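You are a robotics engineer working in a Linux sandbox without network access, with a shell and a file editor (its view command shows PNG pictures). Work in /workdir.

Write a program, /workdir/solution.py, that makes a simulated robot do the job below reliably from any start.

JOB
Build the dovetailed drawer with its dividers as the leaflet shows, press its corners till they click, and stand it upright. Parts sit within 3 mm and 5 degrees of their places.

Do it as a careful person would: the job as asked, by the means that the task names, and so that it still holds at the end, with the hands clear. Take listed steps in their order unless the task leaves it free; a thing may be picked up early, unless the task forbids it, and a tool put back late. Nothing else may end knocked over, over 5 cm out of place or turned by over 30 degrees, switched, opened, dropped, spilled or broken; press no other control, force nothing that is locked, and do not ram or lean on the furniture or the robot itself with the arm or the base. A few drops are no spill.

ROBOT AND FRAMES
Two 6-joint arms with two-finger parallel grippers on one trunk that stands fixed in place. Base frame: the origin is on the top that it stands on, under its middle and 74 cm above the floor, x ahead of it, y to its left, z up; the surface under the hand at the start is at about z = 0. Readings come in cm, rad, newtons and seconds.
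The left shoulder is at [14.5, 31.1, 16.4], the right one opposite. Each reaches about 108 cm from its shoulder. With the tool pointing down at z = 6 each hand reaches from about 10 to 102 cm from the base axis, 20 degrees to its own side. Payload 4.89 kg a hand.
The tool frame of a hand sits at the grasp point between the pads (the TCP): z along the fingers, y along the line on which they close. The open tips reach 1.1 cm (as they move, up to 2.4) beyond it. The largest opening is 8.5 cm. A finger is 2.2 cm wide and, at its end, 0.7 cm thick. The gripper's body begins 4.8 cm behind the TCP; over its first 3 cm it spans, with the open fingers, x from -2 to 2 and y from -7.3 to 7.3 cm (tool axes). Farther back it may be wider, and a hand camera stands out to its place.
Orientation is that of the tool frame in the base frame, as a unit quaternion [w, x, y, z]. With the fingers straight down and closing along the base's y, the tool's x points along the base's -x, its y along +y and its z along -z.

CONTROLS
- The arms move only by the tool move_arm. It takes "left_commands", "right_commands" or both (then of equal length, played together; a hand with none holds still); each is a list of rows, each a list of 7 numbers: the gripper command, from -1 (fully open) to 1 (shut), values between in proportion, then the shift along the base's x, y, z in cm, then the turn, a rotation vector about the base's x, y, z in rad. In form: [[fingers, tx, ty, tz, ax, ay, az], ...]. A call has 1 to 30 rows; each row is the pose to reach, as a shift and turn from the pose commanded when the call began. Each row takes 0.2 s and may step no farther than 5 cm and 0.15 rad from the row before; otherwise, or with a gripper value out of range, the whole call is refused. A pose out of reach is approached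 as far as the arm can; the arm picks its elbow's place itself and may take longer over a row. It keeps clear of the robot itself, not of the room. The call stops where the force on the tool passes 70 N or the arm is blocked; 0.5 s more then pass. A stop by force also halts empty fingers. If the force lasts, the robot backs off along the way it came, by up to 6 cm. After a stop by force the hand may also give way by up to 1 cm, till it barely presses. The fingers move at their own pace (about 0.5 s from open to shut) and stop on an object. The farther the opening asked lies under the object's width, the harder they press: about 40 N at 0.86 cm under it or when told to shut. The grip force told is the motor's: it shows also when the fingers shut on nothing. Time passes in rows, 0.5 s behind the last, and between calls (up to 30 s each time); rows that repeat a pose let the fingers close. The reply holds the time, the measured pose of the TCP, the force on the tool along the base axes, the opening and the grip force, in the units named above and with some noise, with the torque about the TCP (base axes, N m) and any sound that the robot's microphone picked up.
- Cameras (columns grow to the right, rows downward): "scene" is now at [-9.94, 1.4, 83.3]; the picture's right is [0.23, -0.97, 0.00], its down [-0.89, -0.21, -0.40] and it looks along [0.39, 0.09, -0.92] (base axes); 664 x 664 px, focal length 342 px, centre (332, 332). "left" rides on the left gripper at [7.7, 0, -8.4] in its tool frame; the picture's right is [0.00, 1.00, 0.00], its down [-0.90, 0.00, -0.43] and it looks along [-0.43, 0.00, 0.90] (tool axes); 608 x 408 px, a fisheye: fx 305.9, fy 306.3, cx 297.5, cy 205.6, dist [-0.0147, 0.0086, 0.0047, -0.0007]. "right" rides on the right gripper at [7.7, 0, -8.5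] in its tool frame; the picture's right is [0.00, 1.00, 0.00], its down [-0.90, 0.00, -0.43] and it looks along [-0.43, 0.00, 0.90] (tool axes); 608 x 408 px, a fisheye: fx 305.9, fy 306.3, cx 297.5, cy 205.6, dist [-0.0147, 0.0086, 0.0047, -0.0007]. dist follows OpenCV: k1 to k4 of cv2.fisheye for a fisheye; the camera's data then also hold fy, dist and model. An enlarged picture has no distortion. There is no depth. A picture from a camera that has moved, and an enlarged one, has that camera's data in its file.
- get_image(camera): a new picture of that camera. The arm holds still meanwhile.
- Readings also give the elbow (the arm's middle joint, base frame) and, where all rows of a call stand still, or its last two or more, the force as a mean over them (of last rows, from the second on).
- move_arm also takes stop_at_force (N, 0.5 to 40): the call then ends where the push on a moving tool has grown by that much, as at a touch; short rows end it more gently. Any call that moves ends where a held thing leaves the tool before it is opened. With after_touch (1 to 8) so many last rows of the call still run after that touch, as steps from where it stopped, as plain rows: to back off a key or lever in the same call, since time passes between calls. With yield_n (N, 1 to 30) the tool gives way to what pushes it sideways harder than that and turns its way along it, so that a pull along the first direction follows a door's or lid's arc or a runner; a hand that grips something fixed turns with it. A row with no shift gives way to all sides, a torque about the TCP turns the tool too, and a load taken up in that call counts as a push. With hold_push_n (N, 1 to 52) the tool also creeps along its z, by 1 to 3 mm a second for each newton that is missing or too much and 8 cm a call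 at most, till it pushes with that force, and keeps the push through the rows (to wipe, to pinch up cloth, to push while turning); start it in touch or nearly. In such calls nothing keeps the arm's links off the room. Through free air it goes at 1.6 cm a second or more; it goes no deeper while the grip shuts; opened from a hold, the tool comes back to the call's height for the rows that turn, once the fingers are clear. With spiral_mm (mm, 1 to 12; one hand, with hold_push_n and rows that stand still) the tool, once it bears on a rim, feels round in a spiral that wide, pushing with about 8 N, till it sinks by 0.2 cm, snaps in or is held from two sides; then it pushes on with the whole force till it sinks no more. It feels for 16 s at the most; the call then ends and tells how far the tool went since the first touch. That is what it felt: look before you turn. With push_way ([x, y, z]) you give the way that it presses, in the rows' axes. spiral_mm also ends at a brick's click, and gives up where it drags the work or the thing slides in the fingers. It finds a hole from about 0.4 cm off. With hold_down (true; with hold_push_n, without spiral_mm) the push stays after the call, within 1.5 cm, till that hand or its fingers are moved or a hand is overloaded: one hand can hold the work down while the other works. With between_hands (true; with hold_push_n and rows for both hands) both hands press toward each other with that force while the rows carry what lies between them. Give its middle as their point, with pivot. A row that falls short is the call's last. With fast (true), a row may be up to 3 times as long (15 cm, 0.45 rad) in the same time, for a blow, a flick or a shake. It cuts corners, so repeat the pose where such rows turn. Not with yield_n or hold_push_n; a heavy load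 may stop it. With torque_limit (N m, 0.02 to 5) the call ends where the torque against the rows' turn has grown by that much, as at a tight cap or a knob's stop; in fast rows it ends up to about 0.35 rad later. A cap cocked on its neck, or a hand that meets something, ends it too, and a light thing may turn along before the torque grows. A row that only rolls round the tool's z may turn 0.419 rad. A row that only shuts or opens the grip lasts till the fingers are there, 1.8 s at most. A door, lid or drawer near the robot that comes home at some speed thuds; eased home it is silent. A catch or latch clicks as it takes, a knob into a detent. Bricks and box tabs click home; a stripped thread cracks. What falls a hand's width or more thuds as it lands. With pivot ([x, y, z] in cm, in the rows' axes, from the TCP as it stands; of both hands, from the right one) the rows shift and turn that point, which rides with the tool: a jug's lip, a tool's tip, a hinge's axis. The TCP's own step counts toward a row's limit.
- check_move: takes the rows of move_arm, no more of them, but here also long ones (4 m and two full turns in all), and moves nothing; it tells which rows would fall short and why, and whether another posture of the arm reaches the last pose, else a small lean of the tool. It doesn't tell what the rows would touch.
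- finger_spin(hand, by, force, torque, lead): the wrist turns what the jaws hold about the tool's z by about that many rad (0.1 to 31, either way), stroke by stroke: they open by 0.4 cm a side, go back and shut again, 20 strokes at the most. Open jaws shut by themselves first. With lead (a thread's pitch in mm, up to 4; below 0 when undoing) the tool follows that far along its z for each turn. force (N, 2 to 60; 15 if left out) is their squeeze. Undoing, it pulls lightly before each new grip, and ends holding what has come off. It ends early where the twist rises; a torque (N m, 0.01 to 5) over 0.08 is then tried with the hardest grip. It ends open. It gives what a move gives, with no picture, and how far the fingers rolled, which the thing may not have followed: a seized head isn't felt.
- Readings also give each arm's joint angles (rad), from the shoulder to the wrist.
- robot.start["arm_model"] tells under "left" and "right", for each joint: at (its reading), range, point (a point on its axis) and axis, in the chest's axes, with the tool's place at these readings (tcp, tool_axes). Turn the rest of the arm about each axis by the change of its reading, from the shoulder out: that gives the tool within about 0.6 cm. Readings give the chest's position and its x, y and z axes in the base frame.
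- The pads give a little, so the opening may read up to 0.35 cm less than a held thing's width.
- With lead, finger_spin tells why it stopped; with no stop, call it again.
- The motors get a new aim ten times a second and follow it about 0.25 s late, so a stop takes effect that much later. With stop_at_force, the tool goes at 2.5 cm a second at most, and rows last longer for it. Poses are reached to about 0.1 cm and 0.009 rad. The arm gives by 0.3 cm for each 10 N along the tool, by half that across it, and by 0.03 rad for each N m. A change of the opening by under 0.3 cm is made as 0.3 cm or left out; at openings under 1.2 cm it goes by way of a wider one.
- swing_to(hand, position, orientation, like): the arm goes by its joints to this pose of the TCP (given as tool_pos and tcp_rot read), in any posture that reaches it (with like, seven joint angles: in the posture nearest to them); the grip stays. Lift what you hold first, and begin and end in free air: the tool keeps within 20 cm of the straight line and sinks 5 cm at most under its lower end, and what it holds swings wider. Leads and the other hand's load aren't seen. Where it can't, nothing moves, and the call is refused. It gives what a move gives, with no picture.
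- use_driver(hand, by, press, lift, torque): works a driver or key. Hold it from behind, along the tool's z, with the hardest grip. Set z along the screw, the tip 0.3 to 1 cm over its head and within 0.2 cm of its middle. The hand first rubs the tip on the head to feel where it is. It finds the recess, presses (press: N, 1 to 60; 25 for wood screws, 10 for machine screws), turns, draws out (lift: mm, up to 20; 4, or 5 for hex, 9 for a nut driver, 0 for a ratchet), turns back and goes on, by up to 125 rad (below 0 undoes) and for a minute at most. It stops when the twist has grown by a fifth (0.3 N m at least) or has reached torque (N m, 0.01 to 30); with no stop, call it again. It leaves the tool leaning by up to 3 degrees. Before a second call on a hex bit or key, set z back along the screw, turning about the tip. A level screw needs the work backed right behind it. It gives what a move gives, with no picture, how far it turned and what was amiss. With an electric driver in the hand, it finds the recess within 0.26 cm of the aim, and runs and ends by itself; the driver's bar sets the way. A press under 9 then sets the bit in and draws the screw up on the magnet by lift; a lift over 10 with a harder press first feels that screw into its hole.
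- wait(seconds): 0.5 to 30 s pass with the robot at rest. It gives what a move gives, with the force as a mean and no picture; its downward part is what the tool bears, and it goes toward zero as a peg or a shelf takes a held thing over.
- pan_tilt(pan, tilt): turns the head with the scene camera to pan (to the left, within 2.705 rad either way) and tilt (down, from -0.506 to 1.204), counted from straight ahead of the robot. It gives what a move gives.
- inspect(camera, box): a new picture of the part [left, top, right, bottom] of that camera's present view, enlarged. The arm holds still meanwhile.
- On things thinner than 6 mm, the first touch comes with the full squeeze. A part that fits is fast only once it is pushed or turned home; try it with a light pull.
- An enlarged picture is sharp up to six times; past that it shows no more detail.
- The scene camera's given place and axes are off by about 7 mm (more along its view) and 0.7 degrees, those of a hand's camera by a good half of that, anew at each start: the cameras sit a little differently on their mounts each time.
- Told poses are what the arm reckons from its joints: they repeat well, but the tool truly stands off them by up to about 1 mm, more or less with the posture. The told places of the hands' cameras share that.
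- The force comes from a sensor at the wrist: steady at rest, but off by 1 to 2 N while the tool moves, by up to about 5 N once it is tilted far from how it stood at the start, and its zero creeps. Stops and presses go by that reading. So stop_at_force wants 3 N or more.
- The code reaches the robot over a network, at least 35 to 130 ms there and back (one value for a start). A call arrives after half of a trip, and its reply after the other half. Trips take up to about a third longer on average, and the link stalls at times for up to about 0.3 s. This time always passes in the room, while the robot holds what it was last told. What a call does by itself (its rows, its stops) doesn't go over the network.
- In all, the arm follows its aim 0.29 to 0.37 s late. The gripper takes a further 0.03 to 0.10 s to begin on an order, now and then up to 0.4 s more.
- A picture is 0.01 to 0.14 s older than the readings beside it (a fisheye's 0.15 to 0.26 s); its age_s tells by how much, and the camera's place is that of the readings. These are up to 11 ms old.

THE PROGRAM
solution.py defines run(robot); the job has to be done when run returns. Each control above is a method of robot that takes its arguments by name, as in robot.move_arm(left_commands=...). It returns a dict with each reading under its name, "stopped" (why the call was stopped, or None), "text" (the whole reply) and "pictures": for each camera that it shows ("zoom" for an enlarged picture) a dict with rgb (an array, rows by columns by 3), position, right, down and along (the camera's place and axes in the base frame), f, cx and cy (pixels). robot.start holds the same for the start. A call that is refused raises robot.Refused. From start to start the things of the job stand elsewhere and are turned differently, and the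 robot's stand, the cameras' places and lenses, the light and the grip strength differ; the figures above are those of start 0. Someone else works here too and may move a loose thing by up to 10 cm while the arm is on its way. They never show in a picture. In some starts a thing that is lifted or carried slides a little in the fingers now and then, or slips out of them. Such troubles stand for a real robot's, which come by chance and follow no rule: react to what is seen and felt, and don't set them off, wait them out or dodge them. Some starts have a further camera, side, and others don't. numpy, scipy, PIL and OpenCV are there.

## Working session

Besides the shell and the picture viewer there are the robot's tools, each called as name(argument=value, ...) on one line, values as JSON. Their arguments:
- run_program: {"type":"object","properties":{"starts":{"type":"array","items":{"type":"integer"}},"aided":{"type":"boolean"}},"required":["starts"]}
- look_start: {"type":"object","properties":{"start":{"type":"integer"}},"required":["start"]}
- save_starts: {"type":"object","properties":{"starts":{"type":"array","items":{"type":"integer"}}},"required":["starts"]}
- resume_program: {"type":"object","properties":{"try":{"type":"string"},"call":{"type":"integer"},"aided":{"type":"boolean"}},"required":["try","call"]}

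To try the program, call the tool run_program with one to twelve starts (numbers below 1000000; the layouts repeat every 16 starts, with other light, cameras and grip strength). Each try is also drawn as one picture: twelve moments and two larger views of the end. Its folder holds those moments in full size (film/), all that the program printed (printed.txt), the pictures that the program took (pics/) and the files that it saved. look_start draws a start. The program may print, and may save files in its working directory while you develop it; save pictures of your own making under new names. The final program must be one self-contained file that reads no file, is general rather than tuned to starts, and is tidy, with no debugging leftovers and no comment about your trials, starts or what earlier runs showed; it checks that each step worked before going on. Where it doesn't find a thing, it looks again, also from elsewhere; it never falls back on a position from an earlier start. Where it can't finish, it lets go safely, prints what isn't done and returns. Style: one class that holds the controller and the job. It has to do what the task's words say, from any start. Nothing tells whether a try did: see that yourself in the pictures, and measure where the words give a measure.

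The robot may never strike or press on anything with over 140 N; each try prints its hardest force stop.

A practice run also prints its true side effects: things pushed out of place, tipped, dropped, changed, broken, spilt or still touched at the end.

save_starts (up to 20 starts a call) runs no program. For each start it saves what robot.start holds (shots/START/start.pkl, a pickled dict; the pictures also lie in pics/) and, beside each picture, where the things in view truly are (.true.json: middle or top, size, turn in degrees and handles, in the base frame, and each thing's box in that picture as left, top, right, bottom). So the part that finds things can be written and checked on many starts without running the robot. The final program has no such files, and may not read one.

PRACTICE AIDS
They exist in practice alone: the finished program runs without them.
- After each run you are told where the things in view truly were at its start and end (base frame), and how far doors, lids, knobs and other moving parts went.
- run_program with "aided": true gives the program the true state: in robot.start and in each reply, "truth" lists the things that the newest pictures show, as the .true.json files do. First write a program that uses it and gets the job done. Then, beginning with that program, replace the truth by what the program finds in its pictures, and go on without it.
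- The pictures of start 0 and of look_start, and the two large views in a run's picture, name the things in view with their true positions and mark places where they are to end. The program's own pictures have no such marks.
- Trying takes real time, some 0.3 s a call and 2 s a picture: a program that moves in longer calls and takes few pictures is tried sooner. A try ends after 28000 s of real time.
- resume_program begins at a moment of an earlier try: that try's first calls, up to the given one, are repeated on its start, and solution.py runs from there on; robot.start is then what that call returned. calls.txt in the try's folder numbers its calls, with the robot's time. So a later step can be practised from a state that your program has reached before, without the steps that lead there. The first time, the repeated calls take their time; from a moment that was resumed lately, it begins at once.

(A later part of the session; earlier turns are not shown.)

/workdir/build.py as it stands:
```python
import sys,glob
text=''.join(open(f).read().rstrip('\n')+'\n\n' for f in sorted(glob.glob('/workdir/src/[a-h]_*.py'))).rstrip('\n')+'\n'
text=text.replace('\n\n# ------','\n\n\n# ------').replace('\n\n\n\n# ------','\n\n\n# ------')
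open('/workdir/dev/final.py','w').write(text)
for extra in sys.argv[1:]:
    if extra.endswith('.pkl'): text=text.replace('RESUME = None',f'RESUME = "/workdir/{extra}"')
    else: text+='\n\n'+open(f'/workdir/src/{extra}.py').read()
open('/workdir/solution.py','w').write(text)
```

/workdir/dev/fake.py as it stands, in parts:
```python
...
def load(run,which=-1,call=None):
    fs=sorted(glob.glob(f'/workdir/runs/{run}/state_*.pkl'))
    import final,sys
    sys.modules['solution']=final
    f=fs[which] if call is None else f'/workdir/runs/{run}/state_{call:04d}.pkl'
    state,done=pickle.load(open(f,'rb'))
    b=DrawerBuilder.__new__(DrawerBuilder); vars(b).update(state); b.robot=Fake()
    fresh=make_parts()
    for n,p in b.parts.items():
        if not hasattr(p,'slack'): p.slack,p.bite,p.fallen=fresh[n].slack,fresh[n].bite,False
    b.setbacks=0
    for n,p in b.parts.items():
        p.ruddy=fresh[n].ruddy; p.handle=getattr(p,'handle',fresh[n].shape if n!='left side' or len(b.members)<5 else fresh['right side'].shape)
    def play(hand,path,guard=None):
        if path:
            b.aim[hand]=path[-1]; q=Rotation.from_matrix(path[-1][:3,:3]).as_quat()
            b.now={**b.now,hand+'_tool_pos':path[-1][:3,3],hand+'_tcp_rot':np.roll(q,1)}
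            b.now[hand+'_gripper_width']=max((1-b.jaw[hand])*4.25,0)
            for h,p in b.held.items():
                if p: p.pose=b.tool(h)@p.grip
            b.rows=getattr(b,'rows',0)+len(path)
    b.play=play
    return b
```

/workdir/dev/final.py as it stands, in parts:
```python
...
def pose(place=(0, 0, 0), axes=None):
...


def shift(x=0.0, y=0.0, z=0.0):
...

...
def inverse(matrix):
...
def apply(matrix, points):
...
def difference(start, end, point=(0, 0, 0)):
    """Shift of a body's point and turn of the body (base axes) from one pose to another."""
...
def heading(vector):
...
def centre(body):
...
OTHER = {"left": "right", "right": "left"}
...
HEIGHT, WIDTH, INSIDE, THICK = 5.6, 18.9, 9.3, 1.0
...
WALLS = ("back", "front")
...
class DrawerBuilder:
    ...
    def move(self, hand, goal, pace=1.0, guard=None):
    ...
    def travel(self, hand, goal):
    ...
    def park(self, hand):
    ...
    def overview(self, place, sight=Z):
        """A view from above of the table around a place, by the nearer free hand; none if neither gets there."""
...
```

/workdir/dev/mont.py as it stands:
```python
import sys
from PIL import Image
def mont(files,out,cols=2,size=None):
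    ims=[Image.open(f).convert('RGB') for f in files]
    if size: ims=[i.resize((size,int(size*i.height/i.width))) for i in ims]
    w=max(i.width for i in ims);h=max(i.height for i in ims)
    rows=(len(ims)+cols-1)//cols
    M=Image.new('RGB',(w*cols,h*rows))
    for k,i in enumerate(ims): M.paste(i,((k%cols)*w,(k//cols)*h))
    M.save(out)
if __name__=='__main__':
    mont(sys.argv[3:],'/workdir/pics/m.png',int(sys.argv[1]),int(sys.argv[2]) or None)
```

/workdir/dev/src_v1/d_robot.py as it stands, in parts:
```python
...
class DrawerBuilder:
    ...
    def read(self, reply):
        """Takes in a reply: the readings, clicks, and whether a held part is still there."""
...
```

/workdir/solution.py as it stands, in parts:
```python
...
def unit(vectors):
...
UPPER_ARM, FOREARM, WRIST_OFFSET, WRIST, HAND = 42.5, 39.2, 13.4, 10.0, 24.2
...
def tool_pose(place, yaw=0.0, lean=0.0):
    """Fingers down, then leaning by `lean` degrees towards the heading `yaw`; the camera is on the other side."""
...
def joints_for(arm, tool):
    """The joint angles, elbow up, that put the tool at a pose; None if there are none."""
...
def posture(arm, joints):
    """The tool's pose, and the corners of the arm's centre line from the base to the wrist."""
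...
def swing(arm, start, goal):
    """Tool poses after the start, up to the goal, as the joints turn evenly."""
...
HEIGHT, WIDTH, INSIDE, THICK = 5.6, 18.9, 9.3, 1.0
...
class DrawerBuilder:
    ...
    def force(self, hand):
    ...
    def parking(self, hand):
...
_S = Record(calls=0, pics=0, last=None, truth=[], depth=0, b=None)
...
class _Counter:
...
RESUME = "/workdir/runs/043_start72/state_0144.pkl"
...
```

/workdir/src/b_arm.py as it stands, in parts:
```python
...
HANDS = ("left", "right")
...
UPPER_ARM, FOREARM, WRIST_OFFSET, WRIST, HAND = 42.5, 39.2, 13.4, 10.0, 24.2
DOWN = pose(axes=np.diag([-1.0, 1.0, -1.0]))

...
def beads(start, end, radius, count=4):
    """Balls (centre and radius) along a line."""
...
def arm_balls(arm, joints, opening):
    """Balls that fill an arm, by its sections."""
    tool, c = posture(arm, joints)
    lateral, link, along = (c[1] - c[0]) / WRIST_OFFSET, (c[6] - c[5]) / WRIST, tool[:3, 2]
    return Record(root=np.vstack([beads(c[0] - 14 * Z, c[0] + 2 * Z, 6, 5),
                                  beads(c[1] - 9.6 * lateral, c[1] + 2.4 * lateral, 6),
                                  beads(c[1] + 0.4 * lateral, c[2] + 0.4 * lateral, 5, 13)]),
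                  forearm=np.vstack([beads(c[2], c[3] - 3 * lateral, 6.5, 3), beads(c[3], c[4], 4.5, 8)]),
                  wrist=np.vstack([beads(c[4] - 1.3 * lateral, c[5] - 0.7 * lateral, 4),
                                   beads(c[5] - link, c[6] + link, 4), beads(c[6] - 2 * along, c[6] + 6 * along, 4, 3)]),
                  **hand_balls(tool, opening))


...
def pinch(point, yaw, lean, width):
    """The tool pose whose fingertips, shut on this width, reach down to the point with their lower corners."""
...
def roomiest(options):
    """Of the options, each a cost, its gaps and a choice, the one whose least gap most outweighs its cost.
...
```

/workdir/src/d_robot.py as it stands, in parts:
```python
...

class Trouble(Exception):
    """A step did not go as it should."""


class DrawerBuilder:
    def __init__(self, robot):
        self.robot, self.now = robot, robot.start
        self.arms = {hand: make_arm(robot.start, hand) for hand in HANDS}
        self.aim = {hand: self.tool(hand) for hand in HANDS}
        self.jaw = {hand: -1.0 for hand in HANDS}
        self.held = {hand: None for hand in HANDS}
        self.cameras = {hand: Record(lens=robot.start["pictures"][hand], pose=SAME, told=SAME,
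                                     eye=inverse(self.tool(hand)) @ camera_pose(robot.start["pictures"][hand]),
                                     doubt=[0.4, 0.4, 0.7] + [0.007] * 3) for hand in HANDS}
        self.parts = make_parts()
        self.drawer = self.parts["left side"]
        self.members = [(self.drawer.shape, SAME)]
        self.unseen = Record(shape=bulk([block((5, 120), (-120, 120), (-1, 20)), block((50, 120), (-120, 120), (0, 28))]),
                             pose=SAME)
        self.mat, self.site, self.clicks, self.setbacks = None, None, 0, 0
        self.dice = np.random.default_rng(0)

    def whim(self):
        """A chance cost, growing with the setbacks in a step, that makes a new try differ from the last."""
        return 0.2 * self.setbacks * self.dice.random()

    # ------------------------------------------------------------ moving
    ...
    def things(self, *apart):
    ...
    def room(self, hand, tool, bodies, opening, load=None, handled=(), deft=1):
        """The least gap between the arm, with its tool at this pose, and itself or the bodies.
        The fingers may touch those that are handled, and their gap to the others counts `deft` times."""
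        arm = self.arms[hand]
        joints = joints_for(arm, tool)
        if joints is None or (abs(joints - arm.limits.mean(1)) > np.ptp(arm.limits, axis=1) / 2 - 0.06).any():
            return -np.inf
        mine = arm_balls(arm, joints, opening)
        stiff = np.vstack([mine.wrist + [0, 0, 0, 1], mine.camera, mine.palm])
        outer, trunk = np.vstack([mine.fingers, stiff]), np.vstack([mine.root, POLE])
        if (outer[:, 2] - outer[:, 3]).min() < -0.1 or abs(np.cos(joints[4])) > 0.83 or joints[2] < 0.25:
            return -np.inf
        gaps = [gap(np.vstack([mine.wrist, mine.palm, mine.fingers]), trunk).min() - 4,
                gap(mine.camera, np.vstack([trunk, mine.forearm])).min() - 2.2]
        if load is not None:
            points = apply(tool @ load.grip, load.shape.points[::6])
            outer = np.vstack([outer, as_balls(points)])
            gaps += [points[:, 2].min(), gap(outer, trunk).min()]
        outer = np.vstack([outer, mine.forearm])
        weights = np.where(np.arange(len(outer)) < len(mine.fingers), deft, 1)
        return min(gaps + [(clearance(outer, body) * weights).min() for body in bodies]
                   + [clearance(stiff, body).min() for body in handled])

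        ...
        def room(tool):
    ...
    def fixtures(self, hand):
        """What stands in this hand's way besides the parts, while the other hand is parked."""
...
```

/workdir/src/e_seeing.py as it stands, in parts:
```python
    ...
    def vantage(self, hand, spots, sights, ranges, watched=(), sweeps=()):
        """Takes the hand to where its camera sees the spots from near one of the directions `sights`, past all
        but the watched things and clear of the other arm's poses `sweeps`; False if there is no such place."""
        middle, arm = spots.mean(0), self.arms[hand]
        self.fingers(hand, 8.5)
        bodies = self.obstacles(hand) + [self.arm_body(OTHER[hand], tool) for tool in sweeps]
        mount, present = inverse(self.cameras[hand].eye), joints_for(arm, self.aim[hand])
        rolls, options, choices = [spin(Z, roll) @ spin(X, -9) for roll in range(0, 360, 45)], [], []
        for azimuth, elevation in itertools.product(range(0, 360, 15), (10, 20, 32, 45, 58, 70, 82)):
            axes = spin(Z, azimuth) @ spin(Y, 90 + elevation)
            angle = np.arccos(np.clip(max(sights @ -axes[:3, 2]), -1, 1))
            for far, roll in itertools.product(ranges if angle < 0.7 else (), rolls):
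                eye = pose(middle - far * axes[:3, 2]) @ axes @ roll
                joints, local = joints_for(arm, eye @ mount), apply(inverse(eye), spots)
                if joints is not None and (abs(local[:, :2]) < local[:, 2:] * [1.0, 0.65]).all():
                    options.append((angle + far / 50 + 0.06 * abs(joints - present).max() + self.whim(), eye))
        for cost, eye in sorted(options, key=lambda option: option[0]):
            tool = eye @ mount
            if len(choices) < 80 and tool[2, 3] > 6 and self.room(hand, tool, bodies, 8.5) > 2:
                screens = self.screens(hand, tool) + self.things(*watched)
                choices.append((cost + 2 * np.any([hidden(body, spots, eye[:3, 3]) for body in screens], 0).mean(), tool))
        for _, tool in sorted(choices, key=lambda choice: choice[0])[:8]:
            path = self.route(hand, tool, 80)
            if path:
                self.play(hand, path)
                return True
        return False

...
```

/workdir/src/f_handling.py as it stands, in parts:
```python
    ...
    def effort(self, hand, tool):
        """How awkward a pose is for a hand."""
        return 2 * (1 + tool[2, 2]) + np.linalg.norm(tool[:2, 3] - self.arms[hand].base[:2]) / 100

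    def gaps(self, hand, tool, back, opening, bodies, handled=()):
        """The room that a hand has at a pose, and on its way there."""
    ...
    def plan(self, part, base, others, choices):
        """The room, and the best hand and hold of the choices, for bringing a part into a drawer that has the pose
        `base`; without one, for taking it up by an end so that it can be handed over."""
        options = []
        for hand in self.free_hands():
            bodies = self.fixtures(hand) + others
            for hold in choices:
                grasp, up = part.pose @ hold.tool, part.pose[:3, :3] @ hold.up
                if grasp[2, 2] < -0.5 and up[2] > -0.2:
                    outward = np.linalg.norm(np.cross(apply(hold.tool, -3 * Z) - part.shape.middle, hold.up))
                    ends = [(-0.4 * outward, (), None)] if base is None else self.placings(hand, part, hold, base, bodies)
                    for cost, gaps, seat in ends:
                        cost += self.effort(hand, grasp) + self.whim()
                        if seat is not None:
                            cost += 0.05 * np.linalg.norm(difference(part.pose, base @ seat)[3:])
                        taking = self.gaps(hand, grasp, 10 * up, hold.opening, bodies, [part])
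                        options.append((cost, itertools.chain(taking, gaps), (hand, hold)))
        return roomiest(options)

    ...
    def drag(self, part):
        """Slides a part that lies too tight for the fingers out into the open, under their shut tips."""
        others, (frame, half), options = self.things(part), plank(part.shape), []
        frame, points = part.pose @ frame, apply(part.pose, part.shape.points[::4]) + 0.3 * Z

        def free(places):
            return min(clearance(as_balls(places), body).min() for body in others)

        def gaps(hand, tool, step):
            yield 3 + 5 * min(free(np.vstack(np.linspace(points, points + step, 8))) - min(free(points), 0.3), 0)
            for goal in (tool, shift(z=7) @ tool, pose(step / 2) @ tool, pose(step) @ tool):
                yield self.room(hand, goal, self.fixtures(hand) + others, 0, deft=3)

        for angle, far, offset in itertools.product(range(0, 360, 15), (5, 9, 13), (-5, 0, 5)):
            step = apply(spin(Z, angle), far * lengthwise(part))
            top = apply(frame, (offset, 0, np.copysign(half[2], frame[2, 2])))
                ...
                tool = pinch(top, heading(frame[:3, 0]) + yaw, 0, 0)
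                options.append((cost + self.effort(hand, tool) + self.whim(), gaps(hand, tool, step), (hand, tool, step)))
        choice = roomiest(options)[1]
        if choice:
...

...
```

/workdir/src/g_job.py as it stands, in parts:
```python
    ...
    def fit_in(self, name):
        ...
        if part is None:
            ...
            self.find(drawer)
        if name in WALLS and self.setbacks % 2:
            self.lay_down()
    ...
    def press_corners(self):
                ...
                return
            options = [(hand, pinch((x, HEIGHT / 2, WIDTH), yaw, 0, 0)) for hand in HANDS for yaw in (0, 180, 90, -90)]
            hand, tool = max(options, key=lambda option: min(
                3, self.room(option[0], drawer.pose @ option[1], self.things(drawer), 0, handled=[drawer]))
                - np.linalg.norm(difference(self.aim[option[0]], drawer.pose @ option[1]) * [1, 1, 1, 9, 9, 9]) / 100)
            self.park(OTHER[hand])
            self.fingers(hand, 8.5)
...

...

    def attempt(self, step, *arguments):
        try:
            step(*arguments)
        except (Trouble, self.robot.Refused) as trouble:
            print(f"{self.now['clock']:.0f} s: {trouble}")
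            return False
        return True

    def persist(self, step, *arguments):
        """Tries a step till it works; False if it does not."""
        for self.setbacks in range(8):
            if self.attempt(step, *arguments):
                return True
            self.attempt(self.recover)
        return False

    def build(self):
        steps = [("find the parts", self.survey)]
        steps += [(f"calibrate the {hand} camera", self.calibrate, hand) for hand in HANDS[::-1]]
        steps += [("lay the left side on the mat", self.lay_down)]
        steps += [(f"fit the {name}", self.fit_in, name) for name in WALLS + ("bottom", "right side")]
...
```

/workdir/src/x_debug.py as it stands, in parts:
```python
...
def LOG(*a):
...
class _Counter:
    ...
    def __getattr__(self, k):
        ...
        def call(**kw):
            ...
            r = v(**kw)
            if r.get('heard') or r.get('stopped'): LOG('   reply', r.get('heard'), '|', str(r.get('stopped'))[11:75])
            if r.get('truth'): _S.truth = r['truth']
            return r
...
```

resume_program(try="043_start72", call=144, aided=true)

```text
start 72: the program ran to its end; ended at 456 s after 23 calls; force stops 0; side effects: none; picture: runs/044_start72/film.png
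truly, at the start (base frame, cm): left drawer side middle [33.0, -17.6, 0.7], turned -48.0 degrees; drawer bottom middle [43.7, -47.2, 9.9], turned 92.0 degrees; long divider middle [24.2, -32.0, 2.9], turned -4.0 degrees; short divider middle [23.7, -39.6, 2.9], turned -4.0 degrees; long divider middle [24.0, -35.8, 2.9], turned -4.0 degrees; short divider middle [24.8, -43.5, 2.9], turned -4.0 degrees; drawer front middle [16.4, 10.4, 1.5], turned -88.0 degrees; drawer back middle [23.0, 19.9, 0.5], turned -93.0 degrees; right drawer side middle [25.9, 30.3, 0.5], turned 174.0 degrees; drawer leaflet middle [62.8, -11.0, 13.3], turned -97.0 degrees; bottom holder middle [43.5, -47.2, 1.7], turned 2.0 degrees; board holder middle [23.9, -37.7, 1.4], turned -94.0 degrees; carpenter pencil middle [65.0, 32.0, 0.4], turned 75.0 degrees
truly, at the end (base frame, cm): left drawer side middle [29.1, -2.9, 0.7], turned 10.0 degrees; drawer bottom middle [43.7, -47.2, 9.9], turned 92.0 degrees; long divider middle [24.2, -32.0, 2.9], turned -4.0 degrees; short divider middle [23.7, -39.6, 2.9], turned -4.0 degrees; long divider middle [24.0, -35.8, 2.9], turned -4.0 degrees; short divider middle [24.8, -43.5, 2.9], turned -4.0 degrees; drawer front middle [16.4, 10.4, 1.5], turned -88.0 degrees; drawer back middle [38.9, -1.2, 9.7], turned 10.0 degrees; right drawer side middle [25.9, 30.3, 0.5], turned 174.0 degrees; drawer leaflet middle [62.9, -11.0, 13.3], turned -97.0 degrees; carpenter pencil middle [65.0, 32.0, 0.4], turned 75.0 degrees
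True
5 [17.49 10.5   7.34] [ 0.84  0.46  1.79  1.68  1.   -2.44] [38.92 -5.28 29.87]
4 [17.51 10.52  6.3 ] [ 0.84  0.47  1.8   1.71  1.   -2.44] [38.91 -5.3  28.81]
3.5 [17.5  10.51  5.81] [ 0.84  0.48  1.8   1.72  1.   -2.44] [38.9  -5.31 28.34]
3 [17.49 10.49  5.29] [ 0.84  0.49  1.81  1.73  1.   -2.44] [38.91 -5.3  27.86]
2.5 [17.51 10.5   4.83] [ 0.84  0.5   1.81  1.74  1.   -2.44] [38.89 -5.32 27.4 ]
2 [17.5  10.51  4.28] [ 0.84  0.51  1.81  1.75  1.   -2.44] [38.97 -5.37 26.87]
1.5 [17.52 10.51  3.84] [ 0.84  0.52  1.82  1.76  1.   -2.44] [38.96 -5.38 26.31]
1 [17.52 10.5   3.36] [ 0.84  0.52  1.82  1.77  1.   -2.44] [38.99 -5.35 25.94]
0.5 [17.69 10.62  3.19] [ 0.84  0.53  1.82  1.78  1.   -2.44] [38.97 -5.37 25.73]
clock: 452.3
left_tool_pos: [49.31, 12.28, 21.53]
left_tcp_rot: [0.715, 0.535, -0.442, 0.079]
left_force: [-1.6, 1.9, 0.2]
left_mean force: [-1.54, 2.24, 0.15]
left_ft_torque: [0.01, 0.02, 0.4]
left_gripper_width: 8.49
left_grasp_force: 0.2
left_joint angles: [-0.07, 0.585, 0.0, 1.559, 0.511, 0.651, 0.721]
left_elbow: [29.38, 42.9, 51.8]
right_tool_pos: [17.84, 10.8, 4.37]
right_tcp_rot: [-0.014, 0.926, -0.014, -0.377]
right_force: [-1.0, 0.8, 0.5]
right_mean force: [-1.83, 1.06, 1.55]
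right_ft_torque: [0.01, -0.13, 0.15]
right_gripper_width: 6.83
right_grasp_force: 0.1
right_joint angles: [0.838, 0.506, 0.0, 1.813, 1.768, 0.997, -2.44]
right_elbow: [19.19, -26.2, 53.59]
right joints allow a turn about the tool's z of: [5.411, -0.524]
the right forearm leant on something, up to 82 N
chest position: [0.01, -0.0, 16.42]
chest axes: [[1.0, 0.0, 0.0], [0.0, 1.0, 0.0], [0.0, 0.0, 1.0]]
head pan, tilt: [-0.164, 1.127]
hardest press of base, trunk or arm so far: 82 N
stops so far: 1
stopped in row 4 (right hand): the arm was blocked (forearm on something outside); the commanded pose is now the measured one
0 [17.84 10.8   4.37] [ 0.84  0.51  1.81  1.77  1.   -2.44] [39.01 -5.33 26.93]
```

```bash
cd /workdir; ls runs/044_start72/pics | head -30; python3 dev/mont.py 2 600 $(ls runs/044_start72/pics/*zoom*.png | sed -n '1p;4p')
```

```text
188_zoom.json
188_zoom.png
193_zoom.json
193_zoom.png
195_zoom.json
195_zoom.png
198_zoom.json
198_zoom.png
201_zoom.json
201_zoom.png
```

View /workdir/pics/m.png

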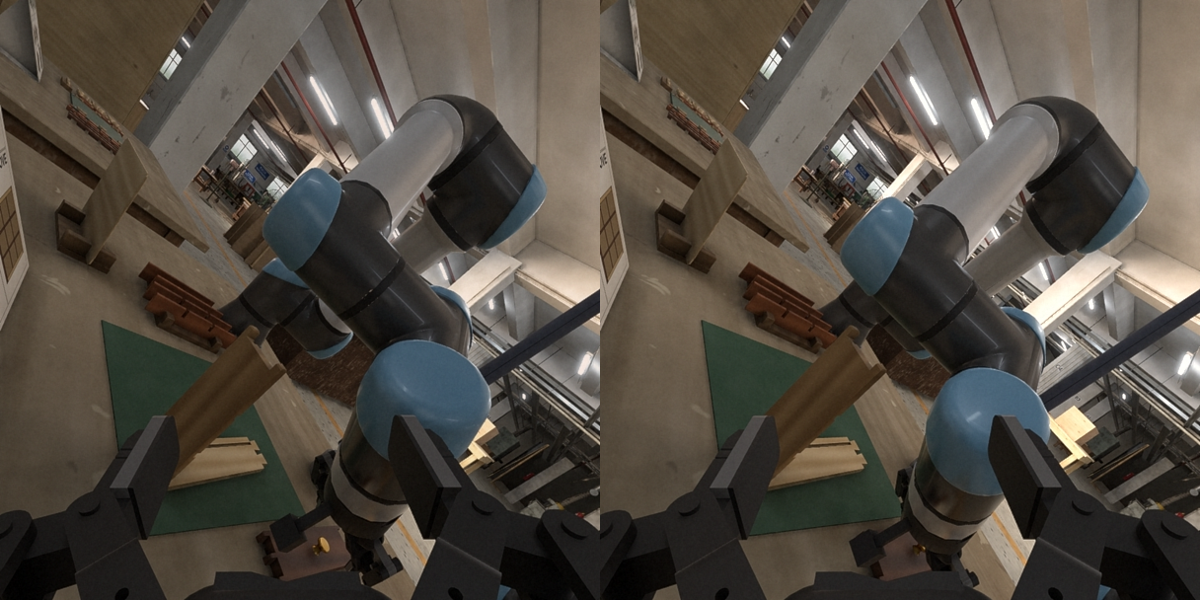

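```bash
cd /workdir; python3 - <<'E'
import re
def sub(f,a,b,n=1):
    s=open('src/'+f).read(); assert s.count(a)>=1,(f,a); open('src/'+f,'w').write(s.replace(a,b) if n==0 else s.replace(a,b,n))
sub('d_robot.py',"""        outer = np.vstack([outer, mine.forearm])
""","""        outer = np.vstack([outer, mine.forearm + [0, 0, 0, FOREARM_MARGIN]])
""")
sub('b_arm.py',"""DOWN = pose(""","""FOREARM_MARGIN = 3.0
DOWN = pose(""")
sub('d_robot.py','''    def whim(self):
        """A chance cost, growing with the setbacks in a step, that makes a new try differ from the last."""
        return 0.2 * self.setbacks * self.dice.random()
''','''    def whim(self, hand, tool):
        """A chance cost of a pose, drawn anew after each setback, that makes the next try differ from the last."""
        return np.sum(self.mood[HANDS.index(hand)] * tool[:3] * [1, 1, 1, 0.03])
''')
sub('d_robot.py',"""        self.mat, self.site, self.clicks, self.setbacks = None, None, 0, 0
        self.dice = np.random.default_rng(0)
""","""        self.mat, self.site, self.clicks, self.setbacks = None, None, 0, []
        self.dice, self.mood = np.random.default_rng(0), np.zeros((2, 3, 4))
""")
sub('e_seeing.py',"+ self.whim(), eye))","+ self.whim(hand, eye) / 3, eye))")
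sub('f_handling.py',"""        return 2 * (1 + tool[2, 2]) + np.linalg.norm(tool[:2, 3] - self.arms[hand].base[:2]) / 100
""","""        return 2 * (1 + tool[2, 2]) + np.linalg.norm(tool[:2, 3] - self.arms[hand].base[:2]) / 100 + self.whim(hand, tool)
""")
sub('f_handling.py',"cost += self.effort(hand, grasp) + self.whim()","cost += self.effort(hand, grasp)")
sub('f_handling.py',"self.effort(hand, tool) + self.whim(), gaps","self.effort(hand, tool), gaps")
sub('g_job.py',"self.setbacks % 2","len(self.setbacks) % 2",0)
sub('g_job.py','''            options = [(hand, pinch((x, HEIGHT / 2, WIDTH), yaw, 0, 0)) for hand in HANDS for yaw in (0, 180, 90, -90)]
            hand, tool = max(options, key=lambda option: min(
                3, self.room(option[0], drawer.pose @ option[1], self.things(drawer), 0, handled=[drawer]))
                - np.linalg.norm(difference(self.aim[option[0]], drawer.pose @ option[1]) * [1, 1, 1, 9, 9, 9]) / 100)
''','''            options = []
            for hand, yaw in itertools.product(HANDS, range(0, 360, 45)):
                tool = pinch((x, HEIGHT / 2, WIDTH), yaw, 0, 0)
                goal, bodies = drawer.pose @ tool, self.fixtures(hand) + self.things(drawer)
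                cost = np.linalg.norm(difference(self.aim[hand], goal) * [1, 1, 1, 9, 9, 9]) / 100 + yaw % 90 / 100
                options.append((cost + self.whim(hand, goal), self.gaps(hand, goal, 7 * Z, 8.5, bodies, [drawer]), (hand, tool)))
            choice = roomiest(options)[1]
            if not choice:
                raise Trouble("there is no room to press the corners")
            hand, tool = choice
''')
sub('g_job.py','''            print(f"{self.now['clock']:.0f} s: {trouble}")
            return False
        return True

    def persist(self, step, *arguments):
        """Tries a step till it works; False if it does not."""
        for self.setbacks in range(8):
            if self.attempt(step, *arguments):
                return True
            self.attempt(self.recover)
        return False
''','''            print(f"{self.now['clock']:.0f} s: {trouble}")
            return str(trouble)
        return None

    def persist(self, step, *arguments):
        """Tries a step till it works, the more differently the more often the same trouble comes; False if it does not."""
        self.setbacks, self.mood = [], np.zeros_like(self.mood)
        while len(self.setbacks) < TRIES:
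            trouble = self.attempt(step, *arguments)
            if trouble is None:
                return True
            self.mood = self.dice.normal(0, 0.05 + 0.15 * self.setbacks.count(trouble), self.mood.shape)
            self.setbacks.append(trouble)
            self.attempt(self.recover)
        return False
''')
sub('g_job.py','''    def attempt(self, step, *arguments):
''','''    def attempt(self, step, *arguments):
        """Runs a step; tells what went wrong, if anything did."""
''')
sub('d_robot.py','''class Trouble(Exception):''','''TRIES = 12


class Trouble(Exception):''')
sub('x_debug.py',"""            if r.get('heard') or r.get('stopped'): LOG('   reply', r.get('heard'), '|', str(r.get('stopped'))[11:75])
""","""            if r.get('heard') or r.get('stopped'): LOG('   reply', r.get('heard'), '|', str(r.get('stopped'))[11:95])
            for line in str(r.get('text')).split('\\n'):
                if 'leant' in line or 'struck' in line: LOG('   LEANT', line); print('LEANT', line)
""")
E
sed -i 's/    b.setbacks=0/    b.setbacks=[]; b.mood=np.zeros((2,3,4))/' dev/fake.py; sed -n 1,12p src/d_robot.py; python3 build.py; cat dev/t1.py; grep -n "TROUBLE" runs/043_start68/log.txt | cut -c1-150 | tail -12; ls runs/043_start68/state*
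```

```text
# ---------------------------------------------------------------- the robot at work


TRIES = 12


class Trouble(Exception):
    """A step did not go as it should."""


class DrawerBuilder:
    def __init__(self, robot):
from fake import *
for run in ['040_start0']+[f'041_start{n}' for n in range(17,27)]:
    b=load(run,1)
    out=[]
    for hand in HANDS[::-1]:
        got=[]
        b.view=lambda h,*a:(got.append(b.aim[h]),1/0 if len(got)==5 else None,Record(stance=Record(pose=SAME)))[2]
        import final; final.search=lambda *a,**k:0
        t=time.time()
        try: b.calibrate(hand)
        except Exception as e: pass
        out.append(' '.join(f"({g[0,3]-centre(b.drawer)[0]:.0f},{g[1,3]-centre(b.drawer)[1]:.0f},{heading(-g[:3,0]):.0f})" for g in got)+f' {time.time()-t:.1f}s')
    t=time.time(); b.choose_site()
    print(run,' | '.join(out),'site',apply(b.site,b.drawer.shape.middle)[:2],round(heading(b.site[:3,0])),f'{time.time()-t:.1f}s')
25:[54 t156 c34] TROUBLE the left side slipped out of the fingers < feel < play < fingers < travel < lay_down < attempt < persist
37:[73 t206 c41] TROUBLE the back slipped out of the fingers < feel < play < fingers < travel < fit_in < attempt < persist
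63:[124 t329 c56] TROUBLE the front slipped out of the fingers < feel < play < fingers < travel < fit_in < attempt < persist
103:[219 t570 c78] TROUBLE the right side slipped out of the fingers < feel < play < fingers < travel < fit_in < attempt < persist
129:[293 t736 c94] TROUBLE there is no free way for the right arm < travel < travel < press_corners < attempt < persist < persist < build
133:[305 t758 c94] TROUBLE there is no free way for the right arm < travel < travel < press_corners < attempt < persist < persist < build
137:[317 t779 c95] TROUBLE there is no free way for the right arm < travel < travel < press_corners < attempt < persist < persist < build
141:[329 t801 c95] TROUBLE there is no free way for the right arm < travel < travel < press_corners < attempt < persist < persist < build
145:[342 t824 c96] TROUBLE there is no free way for the right arm < travel < travel < press_corners < attempt < persist < persist < build
149:[354 t845 c96] TROUBLE there is no free way for the right arm < travel < travel < press_corners < attempt < persist < persist < build
153:[366 t867 c97] TROUBLE there is no free way for the right arm < travel < travel < press_corners < attempt < persist < persist < build
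157:[378 t888 c98] TROUBLE there is no free way for the right arm < travel < travel < press_corners < attempt < persist < persist < build
runs/043_start68/state_0000.pkl
runs/043_start68/state_0018.pkl
runs/043_start68/state_0029.pkl
runs/043_start68/state_0043.pkl
runs/043_start68/state_0062.pkl
runs/043_start68/state_0110.pkl
runs/043_start68/state_0163.pkl
runs/043_start68/state_0206.pkl
runs/043_start68/state_0278.pkl
runs/043_start68/state_0378.pkl
```

```bash
cd /workdir; python3 - <<'E'
s=open('/workdir/src/d_robot.py').read().replace("work\n\n\nTRIES","work\n\nTRIES"); open('/workdir/src/d_robot.py','w').write(s)
E
python3 build.py; nproc; free -g | head -2; ls -d runs/04[0-3]* | tr '\n' ' '; cat dev/t8.py; cat dev/lab.py | head -20
```

```text
2
               total        used        free      shared  buff/cache   available
Mem:               3           0           3           0           0           3
runs/040_start0 runs/041_start17 runs/041_start18 runs/041_start19 runs/041_start20 runs/041_start21 runs/041_start22 runs/041_start23 runs/041_start24 runs/041_start25 runs/041_start26 runs/042_start34 runs/042_start37 runs/042_start39 runs/042_start40 runs/042_start43 runs/042_start44 runs/042_start45 runs/042_start46 runs/042_start47 runs/042_start50 runs/042_start55 runs/043_start64 runs/043_start65 runs/043_start66 runs/043_start67 runs/043_start68 runs/043_start70 runs/043_start72 runs/043_start73 runs/043_start75 runs/043_start76 runs/043_start78 from fake import *
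import re
rng=np.random.default_rng(0)
runs=[f'041_start{n}' for n in (17,19,20,22,25,26)]+[f'042_start{n}' for n in (34,37,39,43,46,47)]
tot={}
for run in runs:
    line=[]
    for f in sorted(glob.glob(f'/workdir/runs/{run}/state_*.pkl')):
        done=pickle.load(open(f,'rb'))[1]
        if done not in (4,5,6,7,9,10,12): continue
        b=load(run,call=int(f[-8:-4])); d=b.drawer; p0=d.pose; s=''
        name={4:'back',5:'front',6:'bottom',7:'right side',10:'first long divider',12:'first short divider'}.get(done)
        if name and name not in b.parts: continue
        for k in range(5):
            while True:
                a=rng.uniform(0,6.28); r=rng.uniform(3,10); d.pose=p0
                d.pose=slid(d,centre(d)+[r*np.cos(a),r*np.sin(a),0],rng.uniform(-25,25))
                pts=as_balls(apply(d.pose,d.shape.points[::5]))
                if min(clearance(pts,o).min() for o in b.things(d))>0.5: break
            if name:
                p=b.parts[name]; ok=b.plan(p,d.pose,b.things(p),list(holds(p)))[1] is not None
            else:
                others=b.things(d)
                offset = max(block(range(-12, 13, 3), range(-12, 13, 3), [0]), key=lambda offset: min(b.tipping(pose(offset) @ d.pose, others)[0], 0.5) - 0.02 * np.linalg.norm(offset))
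                spare,hand=b.tipping(pose(offset)@d.pose,others)
                ok=spare>-0.5 and min(b.room(hand,d.pose@TIPPING_GRASP@shift(z=z),b.fixtures(hand)+others,3.5) for z in (0,-8))>0
            s+='.' if ok else 'X'; tot.setdefault(done,[]).append(ok)
        line.append(f'{done}:{s}')
    print(run,*line,flush=True)
print({k:round(np.mean(v),2) for k,v in tot.items()})
import sys,glob,pickle,json
sys.path.insert(0,'/workdir/dev')
import numpy as np, cv2
from PIL import Image
from final import *
np.set_printoptions(precision=2,suppress=True,linewidth=170)
def survey(n):
    return pickle.load(open(glob.glob(f'/workdir/runs/03[89]_start{n}/survey.pkl')[0],'rb'))
def tile(ims,cols,out='/workdir/pics/m.png',size=None):
    if size: ims=[cv2.resize(i,(size,int(size*i.shape[0]/i.shape[1])),interpolation=cv2.INTER_AREA) for i in ims]
    h=max(i.shape[0] for i in ims);w=max(i.shape[1] for i in ims);rows=(len(ims)+cols-1)//cols
    M=np.zeros((rows*h,cols*w,3),np.uint8)
    for k,i in enumerate(ims): M[(k//cols)*h:(k//cols)*h+i.shape[0],(k%cols)*w:(k%cols)*w+i.shape[1]]=i
    Image.fromarray(M).save(out)
def overlay(view,bodies,scenery=(),k=1,gain=None):
    gain=gain or float(np.clip(110/view.image.mean(),1,2.5))
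    im=np.clip(view.image*gain,0,255).astype(np.uint8)
    if k!=1: im=cv2.resize(im,None,fx=k,fy=k,interpolation=cv2.INTER_CUBIC)
    cols=[(0,255,255),(255,0,255),(255,255,0),(0,255,0),(80,120,255),(255,80,80)]
    for i,b in enumerate(bodies):
```

```bash
cd /workdir/dev; cat > dry.py <<'E'
from fake import *
import final, sys, re
RUNS={}
for r in sorted(glob.glob('/workdir/runs/04[0-3]_start*')):
    n=int(r.split('start')[-1])
    for f in sorted(glob.glob(r+'/state_*.pkl'))[:5]:
        if pickle.load(open(f,'rb'))[1]==3: RUNS[n%16]=(r.split('/')[-1],int(f[-8:-4]))
def dry(layout,hook=None,verbose=False):
    run,call=RUNS[layout]; b=load(run,call=call); b.site=None; b.log=[]; b.now={**b.now}
    play0=b.play
    def play(hand,path,guard=None):
        play0(hand,path,guard)
        if b.held[hand]: b.now[hand+'_gripper_width']=b.held[hand].width
        return False
    b.play=play
    def nothing(*a,**k): return None
    b.spot=b.look=b.gauge=b.examine=nothing
    b.glances=lambda *a:[]
    def find(part,views=()): part.lost=False
    b.find=find
    def check(): 
        pl=centre(b.drawer); 
        b.view=nothing
        if not b.overview(pl): b.log.append('no overview')
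    b.check_drawer=check
    def clasp(hand,part,hold):
        b.move(hand,part.pose@hold.tool); b.jaw[hand]=1.0
        part.grip,part.width=inverse(b.tool(hand))@part.pose,hold.width; b.held[hand]=part; b.now[hand+'_gripper_width']=hold.width
        if verbose: print('   clasp',part.name,hand,'lean',round(np.degrees(np.arccos(-hold.tool[:3,2]@hold.up))),'o',hold.offset)
    b.clasp=clasp
    def sink(hand,part): b.move(hand,b.drawer.pose@part.seat@inverse(part.grip))
    b.sink=sink; b.align=nothing
    def press(hand,least,clicks=0,stride=0): b.clicks=max(b.clicks,clicks)
    b.press=press
    def touch(hand,tool):
        b.park(OTHER[hand]); b.fingers(hand,0); b.travel(hand,shift(z=7)@tool); b.move(hand,tool)
    b.touch=touch
    f0=b.fingers
    def fingers(hand,opening):
        f0(hand,opening)
        if opening==0 and sys._getframe(1).f_code.co_name=='stand_upright': b.now[hand+'_gripper_width']=1.0
    b.fingers=fingers
    v0=b.vantage
    def vantage(*a,**k):
        r=v0(*a,**k)
        if not r and sys._getframe(1).f_code.co_name=='fit_in': b.log.append('unwatched')
        return r
    b.vantage=vantage
    h0=b.hand_over
    def hand_over(*a): b.log.append('handover '+b.held[a[0]].name); return h0(*a)
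    b.hand_over=hand_over
    def attempt(step,*a):
        try: step(*a)
        except Trouble as t:
            b.log.append(str(t)); return str(t)
    b.attempt=attempt
    steps=[(b.lay_down,)]+[(b.fit_in,n) for n in WALLS+('bottom','right side')]+[(b.press_corners,),(b.stand_upright,)]+[(b.fit_in,n) for n in b.parts if 'divider' in n]+[(b.let_go,)]
    for k,s in enumerate(steps):
        if hook: hook(b,k,s)
        if not b.persist(*s): return False,b
    return True,b
if __name__=='__main__':
    for l in ([int(a) for a in sys.argv[1:]] or sorted(RUNS)):
        t=time.time(); ok,b=dry(l,verbose=len(sys.argv)==2)
        print(l,RUNS[l][0],ok,'rows',b.rows,f'{time.time()-t:.0f}s','site',apply(b.site,b.members[0][0].middle)[:2].round(0),round(heading(b.site[:3,0])),b.log[:6],flush=True)
E
(OMP_NUM_THREADS=1 timeout 560 python3 dry.py 0 1 2 3 4 5 6 7 > d1.txt 2>&1 &); OMP_NUM_THREADS=1 timeout 560 python3 dry.py 8 9 10 11 12 13 14 15 > d2.txt 2>&1; sleep 20; cat d1.txt d2.txt | cut -c1-260
```

```text
0 043_start64 True rows 1631 24s site [30. 19.] 10 []
1 043_start65 True rows 1678 20s site [32.  9.] 0 []
Traceback (most recent call last):
  File "/workdir/dev/dry.py", line 65, in <module>
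    print(l,RUNS[l][0],ok,'rows',b.rows,f'{time.time()-t:.0f}s','site',apply(b.site,b.members[0][0].middle)[:2].round(0),round(heading(b.site[:3,0])),b.log[:6],flush=True)
                                                                       ~~~~~^^^^^^^^^^^^^^^^^^^^^^^^^^^^^^^
  File "/workdir/dev/final.py", line 45, in apply
    return np.asarray(points, float) @ matrix[:3, :3].T + matrix[:3, 3]
                                       ~~~~~~^^^^^^^^
TypeError: 'NoneType' object is not subscriptable
```

```bash
cd /workdir; cat > src/x_probe.py <<'E'
def run(robot):
    b = DrawerBuilder.__new__(DrawerBuilder)
    state, done = _pickle.load(open(RESUME, 'rb'))
    vars(b).update(state); b.robot = _Counter(robot); b.now = robot.start; _S.b = b
    b.mood, b.setbacks = np.zeros((2, 3, 4)), []
    b.park('left'); b.park('right')
    def joints(hand, az, r, h, p):
        arm = b.arms[hand]; up = h - arm.base[2]
        c = (r * r + up * up - UPPER_ARM ** 2 - FOREARM ** 2) / (2 * UPPER_ARM * FOREARM); e = np.arccos(c)
        s = np.arctan2(r, up) - np.arctan2(FOREARM * np.sin(e), UPPER_ARM + FOREARM * c)
        return np.array([-arm.side * np.radians(az), s, e, s + e + np.radians(p), np.pi / 2, 0.0])
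    def measured(hand): return np.array(b.now[hand + '_joint angles'])[[0, 1, 3, 4, 5, 6]]
    for hand, az, r, p in (('left', 15, 36, 90), ('left', 15, 36, 135), ('left', 15, 36, 170), ('left', 3, 55, 170), ('right', 54, 68, 170), ('right', 54, 68, 130)):
        arm = b.arms[hand]
        try:
            b.play(hand, swing(arm, measured(hand), joints(hand, az, r, 40, p)))
            b.play(hand, swing(arm, measured(hand), joints(hand, az, r, 9.5, p)))
            out = []
            for h in np.arange(9, 3, -0.3):
                j = joints(hand, az, r, h, p)
                try: b.move(hand, posture(arm, j)[0], 0.3)
                except Trouble as t: print('  ', t)
                z = posture(arm, measured(hand))[1][4, 2]
                out.append(f"{h:.1f}:{z - h:.2f}")
                if z - h > 0.7 or b.now['stopped']: break
            print(hand, az, r, p, 'slope', round(np.degrees(j[1] + j[2]) - 90), out[-7:])
            b.play(hand, swing(arm, measured(hand), joints(hand, az, r, 40, p)))
        except Trouble as t: print(hand, az, r, p, t)
        if hand == 'left' and r == 55: b.play(hand, swing(arm, measured(hand), joints_for(arm, b.parking(hand))))
E
python3 build.py x_debug runs/043_start72/state_0018.pkl x_probe; grep -n "^RESUME" solution.py
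```

```text
1928:RESUME = "/workdir/runs/043_start72/state_0018.pkl"
```

resume_program(try="043_start72", call=18)

```text
start 72: the program ran to its end; ended at 116 s after 37 calls; force stops 0; side effects: none; picture: runs/045_start72/film.png
truly, at the start (base frame, cm): left drawer side middle [33.0, -17.6, 0.7], turned -48.0 degrees; drawer bottom middle [43.7, -47.2, 9.9], turned 92.0 degrees; long divider middle [24.2, -32.0, 2.9], turned -4.0 degrees; short divider middle [23.7, -39.6, 2.9], turned -4.0 degrees; long divider middle [24.0, -35.8, 2.9], turned -4.0 degrees; short divider middle [24.8, -43.5, 2.9], turned -4.0 degrees; drawer front middle [16.4, 10.4, 1.5], turned -88.0 degrees; drawer back middle [23.0, 19.9, 0.5], turned -93.0 degrees; right drawer side middle [25.9, 30.3, 0.5], turned 174.0 degrees; drawer leaflet middle [62.8, -11.0, 13.3], turned -97.0 degrees; bottom holder middle [43.5, -47.2, 1.7], turned 2.0 degrees; board holder middle [23.9, -37.7, 1.4], turned -94.0 degrees; carpenter pencil middle [65.0, 32.0, 0.4], turned 75.0 degrees
truly, at the end (base frame, cm): left drawer side middle [33.0, -17.6, 0.7], turned -48.0 degrees; drawer bottom middle [43.7, -47.2, 9.9], turned 92.0 degrees; long divider middle [24.2, -32.0, 2.9], turned -4.0 degrees; short divider middle [23.7, -39.6, 2.9], turned -4.0 degrees; long divider middle [24.0, -35.8, 2.9], turned -4.0 degrees; short divider middle [24.8, -43.5, 2.9], turned -4.0 degrees; drawer front middle [16.4, 10.4, 1.5], turned -88.0 degrees; drawer back middle [23.0, 19.9, 0.5], turned -93.0 degrees; right drawer side middle [25.9, 30.3, 0.5], turned 174.0 degrees
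LEANT the left forearm leant on something, up to 10 N
LEANT the left forearm leant on something, up to 65 N
LEANT the left forearm leant on something, up to 78 N
   the left arm did not get through (stopped in row 2 (left hand): the arm was blocked (forearm on something outside); the commanded pose is now the measured one)
left 15 36 90 slope 83 ['8.1:-0.01', '7.8:-0.02', '7.5:-0.01', '7.2:-0.02', '6.9:-0.03', '6.6:0.21', '6.3:1.72']
left 15 36 135 the left arm did not get through (out of reach)
left 15 36 170 the left arm did not get through (out of reach)
left 3 55 170 the left arm did not get through (out of reach)
right 54 68 170 the right arm did not get through (out of reach)
LEANT the right forearm leant on something, up to 24 N
LEANT the right forearm leant on something, up to 48 N
   the right arm did not get through (out of reach)
LEANT the right forearm leant on something, up to 77 N
   the right arm did not get through (stopped in row 5 (right hand): the arm was blocked (forearm on something outside); the commanded pose is now the measured one)
right 54 68 130 slope 43 ['7.5:0.09', '7.2:-0.06', '6.9:-0.04', '6.6:-0.03', '6.3:0.36', '6.0:0.50', '5.7:0.89']
LEANT the right forearm leant on something, up to 14 N
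```

```bash
cd /workdir; cat > src/x_probe.py <<'E'
def run(robot):
    b = DrawerBuilder.__new__(DrawerBuilder)
    state, done = _pickle.load(open(RESUME, 'rb'))
    vars(b).update(state); b.robot = _Counter(robot); b.now = robot.start; _S.b = b
    b.mood, b.setbacks = np.zeros((2, 3, 4)), []
    b.park('left'); b.park('right')
    top = apply(b.drawer.pose, (INSIDE + 0.5, HEIGHT / 2, WIDTH)); print(top)
    hand = 'right'; arm = b.arms[hand]
    def measured(hand): return np.array(b.now[hand + '_joint angles'])[[0, 1, 3, 4, 5, 6]]
    def mark(j, what):
        tool, c = posture(arm, j)
        return {'c5': c[5], 'c6': c[6], 'mid2': (c[5] + c[6]) / 2, 'w3': c[6] + 6 * tool[:3, 2], 'fore': c[4] + unit(c[3] - c[4]) * 10}[what]
    def place(what, p, h):
        tool = tool_pose((40, 0, 20), 55, p)
        for _ in range(30):
            j = joints_for(arm, tool); tool = pose(top + h * Z - mark(j, what)) @ tool
            j = joints_for(arm, tool); tool = tool_pose(tool[:3, 3], np.degrees(j[0]), p)
        return tool
    for what, p in (('c5', 40), ('w3', 88), ('mid2', 0.1), ('c6', -30)):
        try:
            j = joints_for(arm, place(what, p, 9))
            if what == 'mid2':
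                pass
            def goal(h):
                t = place(what, p, h)
                if what in ('mid2', 'c6'):
                    j = joints_for(arm, t); j[4] += 0.7; t = posture(arm, j)[0]
                return t
            b.play(hand, swing(arm, measured(hand), joints_for(arm, goal(26))))
            b.move(hand, goal(8.5), 2)
            out = []
            for h in np.arange(8, 3, -0.3):
                try: b.move(hand, goal(h), 0.3)
                except Trouble as t: print('  ', t)
                z = mark(measured(hand), what)[2] - top[2]
                out.append(f"{h:.1f}:{z - h:.2f}")
                if z - h > 0.3 or b.now['stopped'] or 'leant' in b.now['text'] or abs(b.force(hand)).max() > 10: break
            print(what, p, out[-5:], b.force(hand))
            b.move(hand, goal(26), 2)
        except Trouble as t: print(what, p, t)
E
python3 build.py x_debug runs/043_start72/state_0144.pkl x_probe; grep -n "^RESUME" solution.py
```

```text
1928:RESUME = "/workdir/runs/043_start72/state_0144.pkl"
```

resume_program(try="043_start72", call=144)

```text
start 72: the program ran to its end; ended at 534 s after 64 calls; force stops 0; side effects: none; picture: runs/046_start72/film.png
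truly, at the start (base frame, cm): left drawer side middle [33.0, -17.6, 0.7], turned -48.0 degrees; drawer bottom middle [43.7, -47.2, 9.9], turned 92.0 degrees; long divider middle [24.2, -32.0, 2.9], turned -4.0 degrees; short divider middle [23.7, -39.6, 2.9], turned -4.0 degrees; long divider middle [24.0, -35.8, 2.9], turned -4.0 degrees; short divider middle [24.8, -43.5, 2.9], turned -4.0 degrees; drawer front middle [16.4, 10.4, 1.5], turned -88.0 degrees; drawer back middle [23.0, 19.9, 0.5], turned -93.0 degrees; right drawer side middle [25.9, 30.3, 0.5], turned 174.0 degrees; drawer leaflet middle [62.8, -11.0, 13.3], turned -97.0 degrees; bottom holder middle [43.5, -47.2, 1.7], turned 2.0 degrees; board holder middle [23.9, -37.7, 1.4], turned -94.0 degrees; carpenter pencil middle [65.0, 32.0, 0.4], turned 75.0 degrees
truly, at the end (base frame, cm): left drawer side middle [29.1, -3.0, 0.7], turned 10.0 degrees; drawer bottom middle [43.7, -47.2, 9.9], turned 92.0 degrees; long divider middle [24.2, -32.0, 2.9], turned -4.0 degrees; short divider middle [23.7, -39.6, 2.9], turned -4.0 degrees; long divider middle [24.0, -35.8, 2.9], turned -4.0 degrees; short divider middle [24.8, -43.5, 2.9], turned -4.0 degrees; drawer front middle [16.4, 10.4, 1.5], turned -88.0 degrees; drawer back middle [38.9, -1.2, 9.7], turned 10.0 degrees; right drawer side middle [25.9, 30.3, 0.5], turned 174.0 degrees; drawer leaflet middle [62.9, -11.0, 13.3], turned -97.0 degrees; board holder middle [23.9, -37.7, 1.4], turned -94.0 degrees; bottom holder middle [43.5, -47.2, 1.7], turned 2.0 degrees
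[38.87 -1.22 19.07]
LEANT the right forearm leant on something, up to 25 N
c5 40 ['6.2:-0.06', '5.9:-0.05', '5.6:-0.05', '5.3:-0.01', '5.0:0.24'] [-1.02  0.54 -0.86]
LEANT the right forearm leant on something, up to 25 N
w3 88 ['4.4:0.03', '4.1:0.02', '3.8:0.06', '3.5:0.11', '3.2:0.41'] [-0.7   1.49  2.99]
LEANT the right forearm leant on something, up to 14 N
mid2 0.1 ['4.7:0.10', '4.4:0.10', '4.1:0.02', '3.8:0.10', '3.5:0.13'] [ 0.01 -0.88 -1.36]
LEANT the right forearm leant on something, up to 14 N
c6 -30 ['8.0:0.00', '7.7:0.03', '7.4:0.16', '7.1:0.44'] [-0.06 -1.79  2.69]
```

```bash
cd /workdir; python3 - <<'E'
def sub(f,a,b,n=1):
    s=open('src/'+f).read(); assert s.count(a)>=1,(f,a); open('src/'+f,'w').write(s.replace(a,b) if n==0 else s.replace(a,b,n))
sub('b_arm.py',"FOREARM_MARGIN = 3.0\n","FOREARM_MARGIN, WRIST_MARGIN = 2.4, 1.2\n")
sub('b_arm.py',"beads(c[3], c[4], 4.5, 8)","beads(c[3], c[4], 4.5, 12)")
sub('d_robot.py',"mine.wrist + [0, 0, 0, 1]","mine.wrist + [0, 0, 0, WRIST_MARGIN]")
E
python3 build.py; cd dev; sed -i "s/'site',apply(b.site,b.members\[0\]\[0\].middle)\[:2\].round(0),round(heading(b.site\[:3,0\])),/'site',b.site is not None and (apply(b.site,b.members[0][0].middle)[:2].round(0),round(heading(b.site[:3,0]))),/; s/'rows',b.rows/'rows',getattr(b,'rows',0)/; s/^RUNS={}/RUNS={}; final.TRIES=3/" dry.py
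(OMP_NUM_THREADS=1 timeout 560 python3 dry.py 0 1 2 3 4 5 6 7 > d1.txt 2>&1 &); OMP_NUM_THREADS=1 timeout 560 python3 dry.py 8 9 10 11 12 13 14 15 > d2.txt 2>&1; sleep 20; cat d1.txt d2.txt | cut -c1-260
```

```text
0 043_start64 True rows 1647 25s site (array([32., 17.]), 10) []
1 043_start65 True rows 1697 24s site (array([32.,  9.]), 0) []
2 043_start66 True rows 1546 22s site (array([30., 17.]), 10) []
3 043_start67 True rows 1653 24s site (array([32.,  9.]), -10) []
4 043_start68 True rows 1488 16s site (array([30., 20.]), 10) []
5 042_start37 True rows 1904 21s site (array([28.,  4.]), -10) []
6 043_start70 True rows 1628 20s site (array([30.,  8.]), -10) []
7 042_start55 True rows 1590 18s site (array([32.,  8.]), -10) []
8 043_start72 False rows 8 9s site False ['there is no room on the mat to build the drawer', 'there is no room on the mat to build the drawer', 'there is no room on the mat to build the drawer']
9 043_start73 True rows 1598 26s site (array([30., 13.]), 0) []
10 041_start26 True rows 1617 23s site (array([32., 25.]), 30) []
11 043_start75 True rows 1538 19s site (array([34., 15.]), 20) []
12 043_start76 True rows 1752 16s site (array([33., -1.]), -10) []
13 042_start45 True rows 1616 20s site (array([32.,  9.]), 0) []
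14 043_start78 True rows 1688 21s site (array([34., 25.]), 30) []
15 042_start47 True rows 1592 26s site (array([34.,  9.]), -10) []
```

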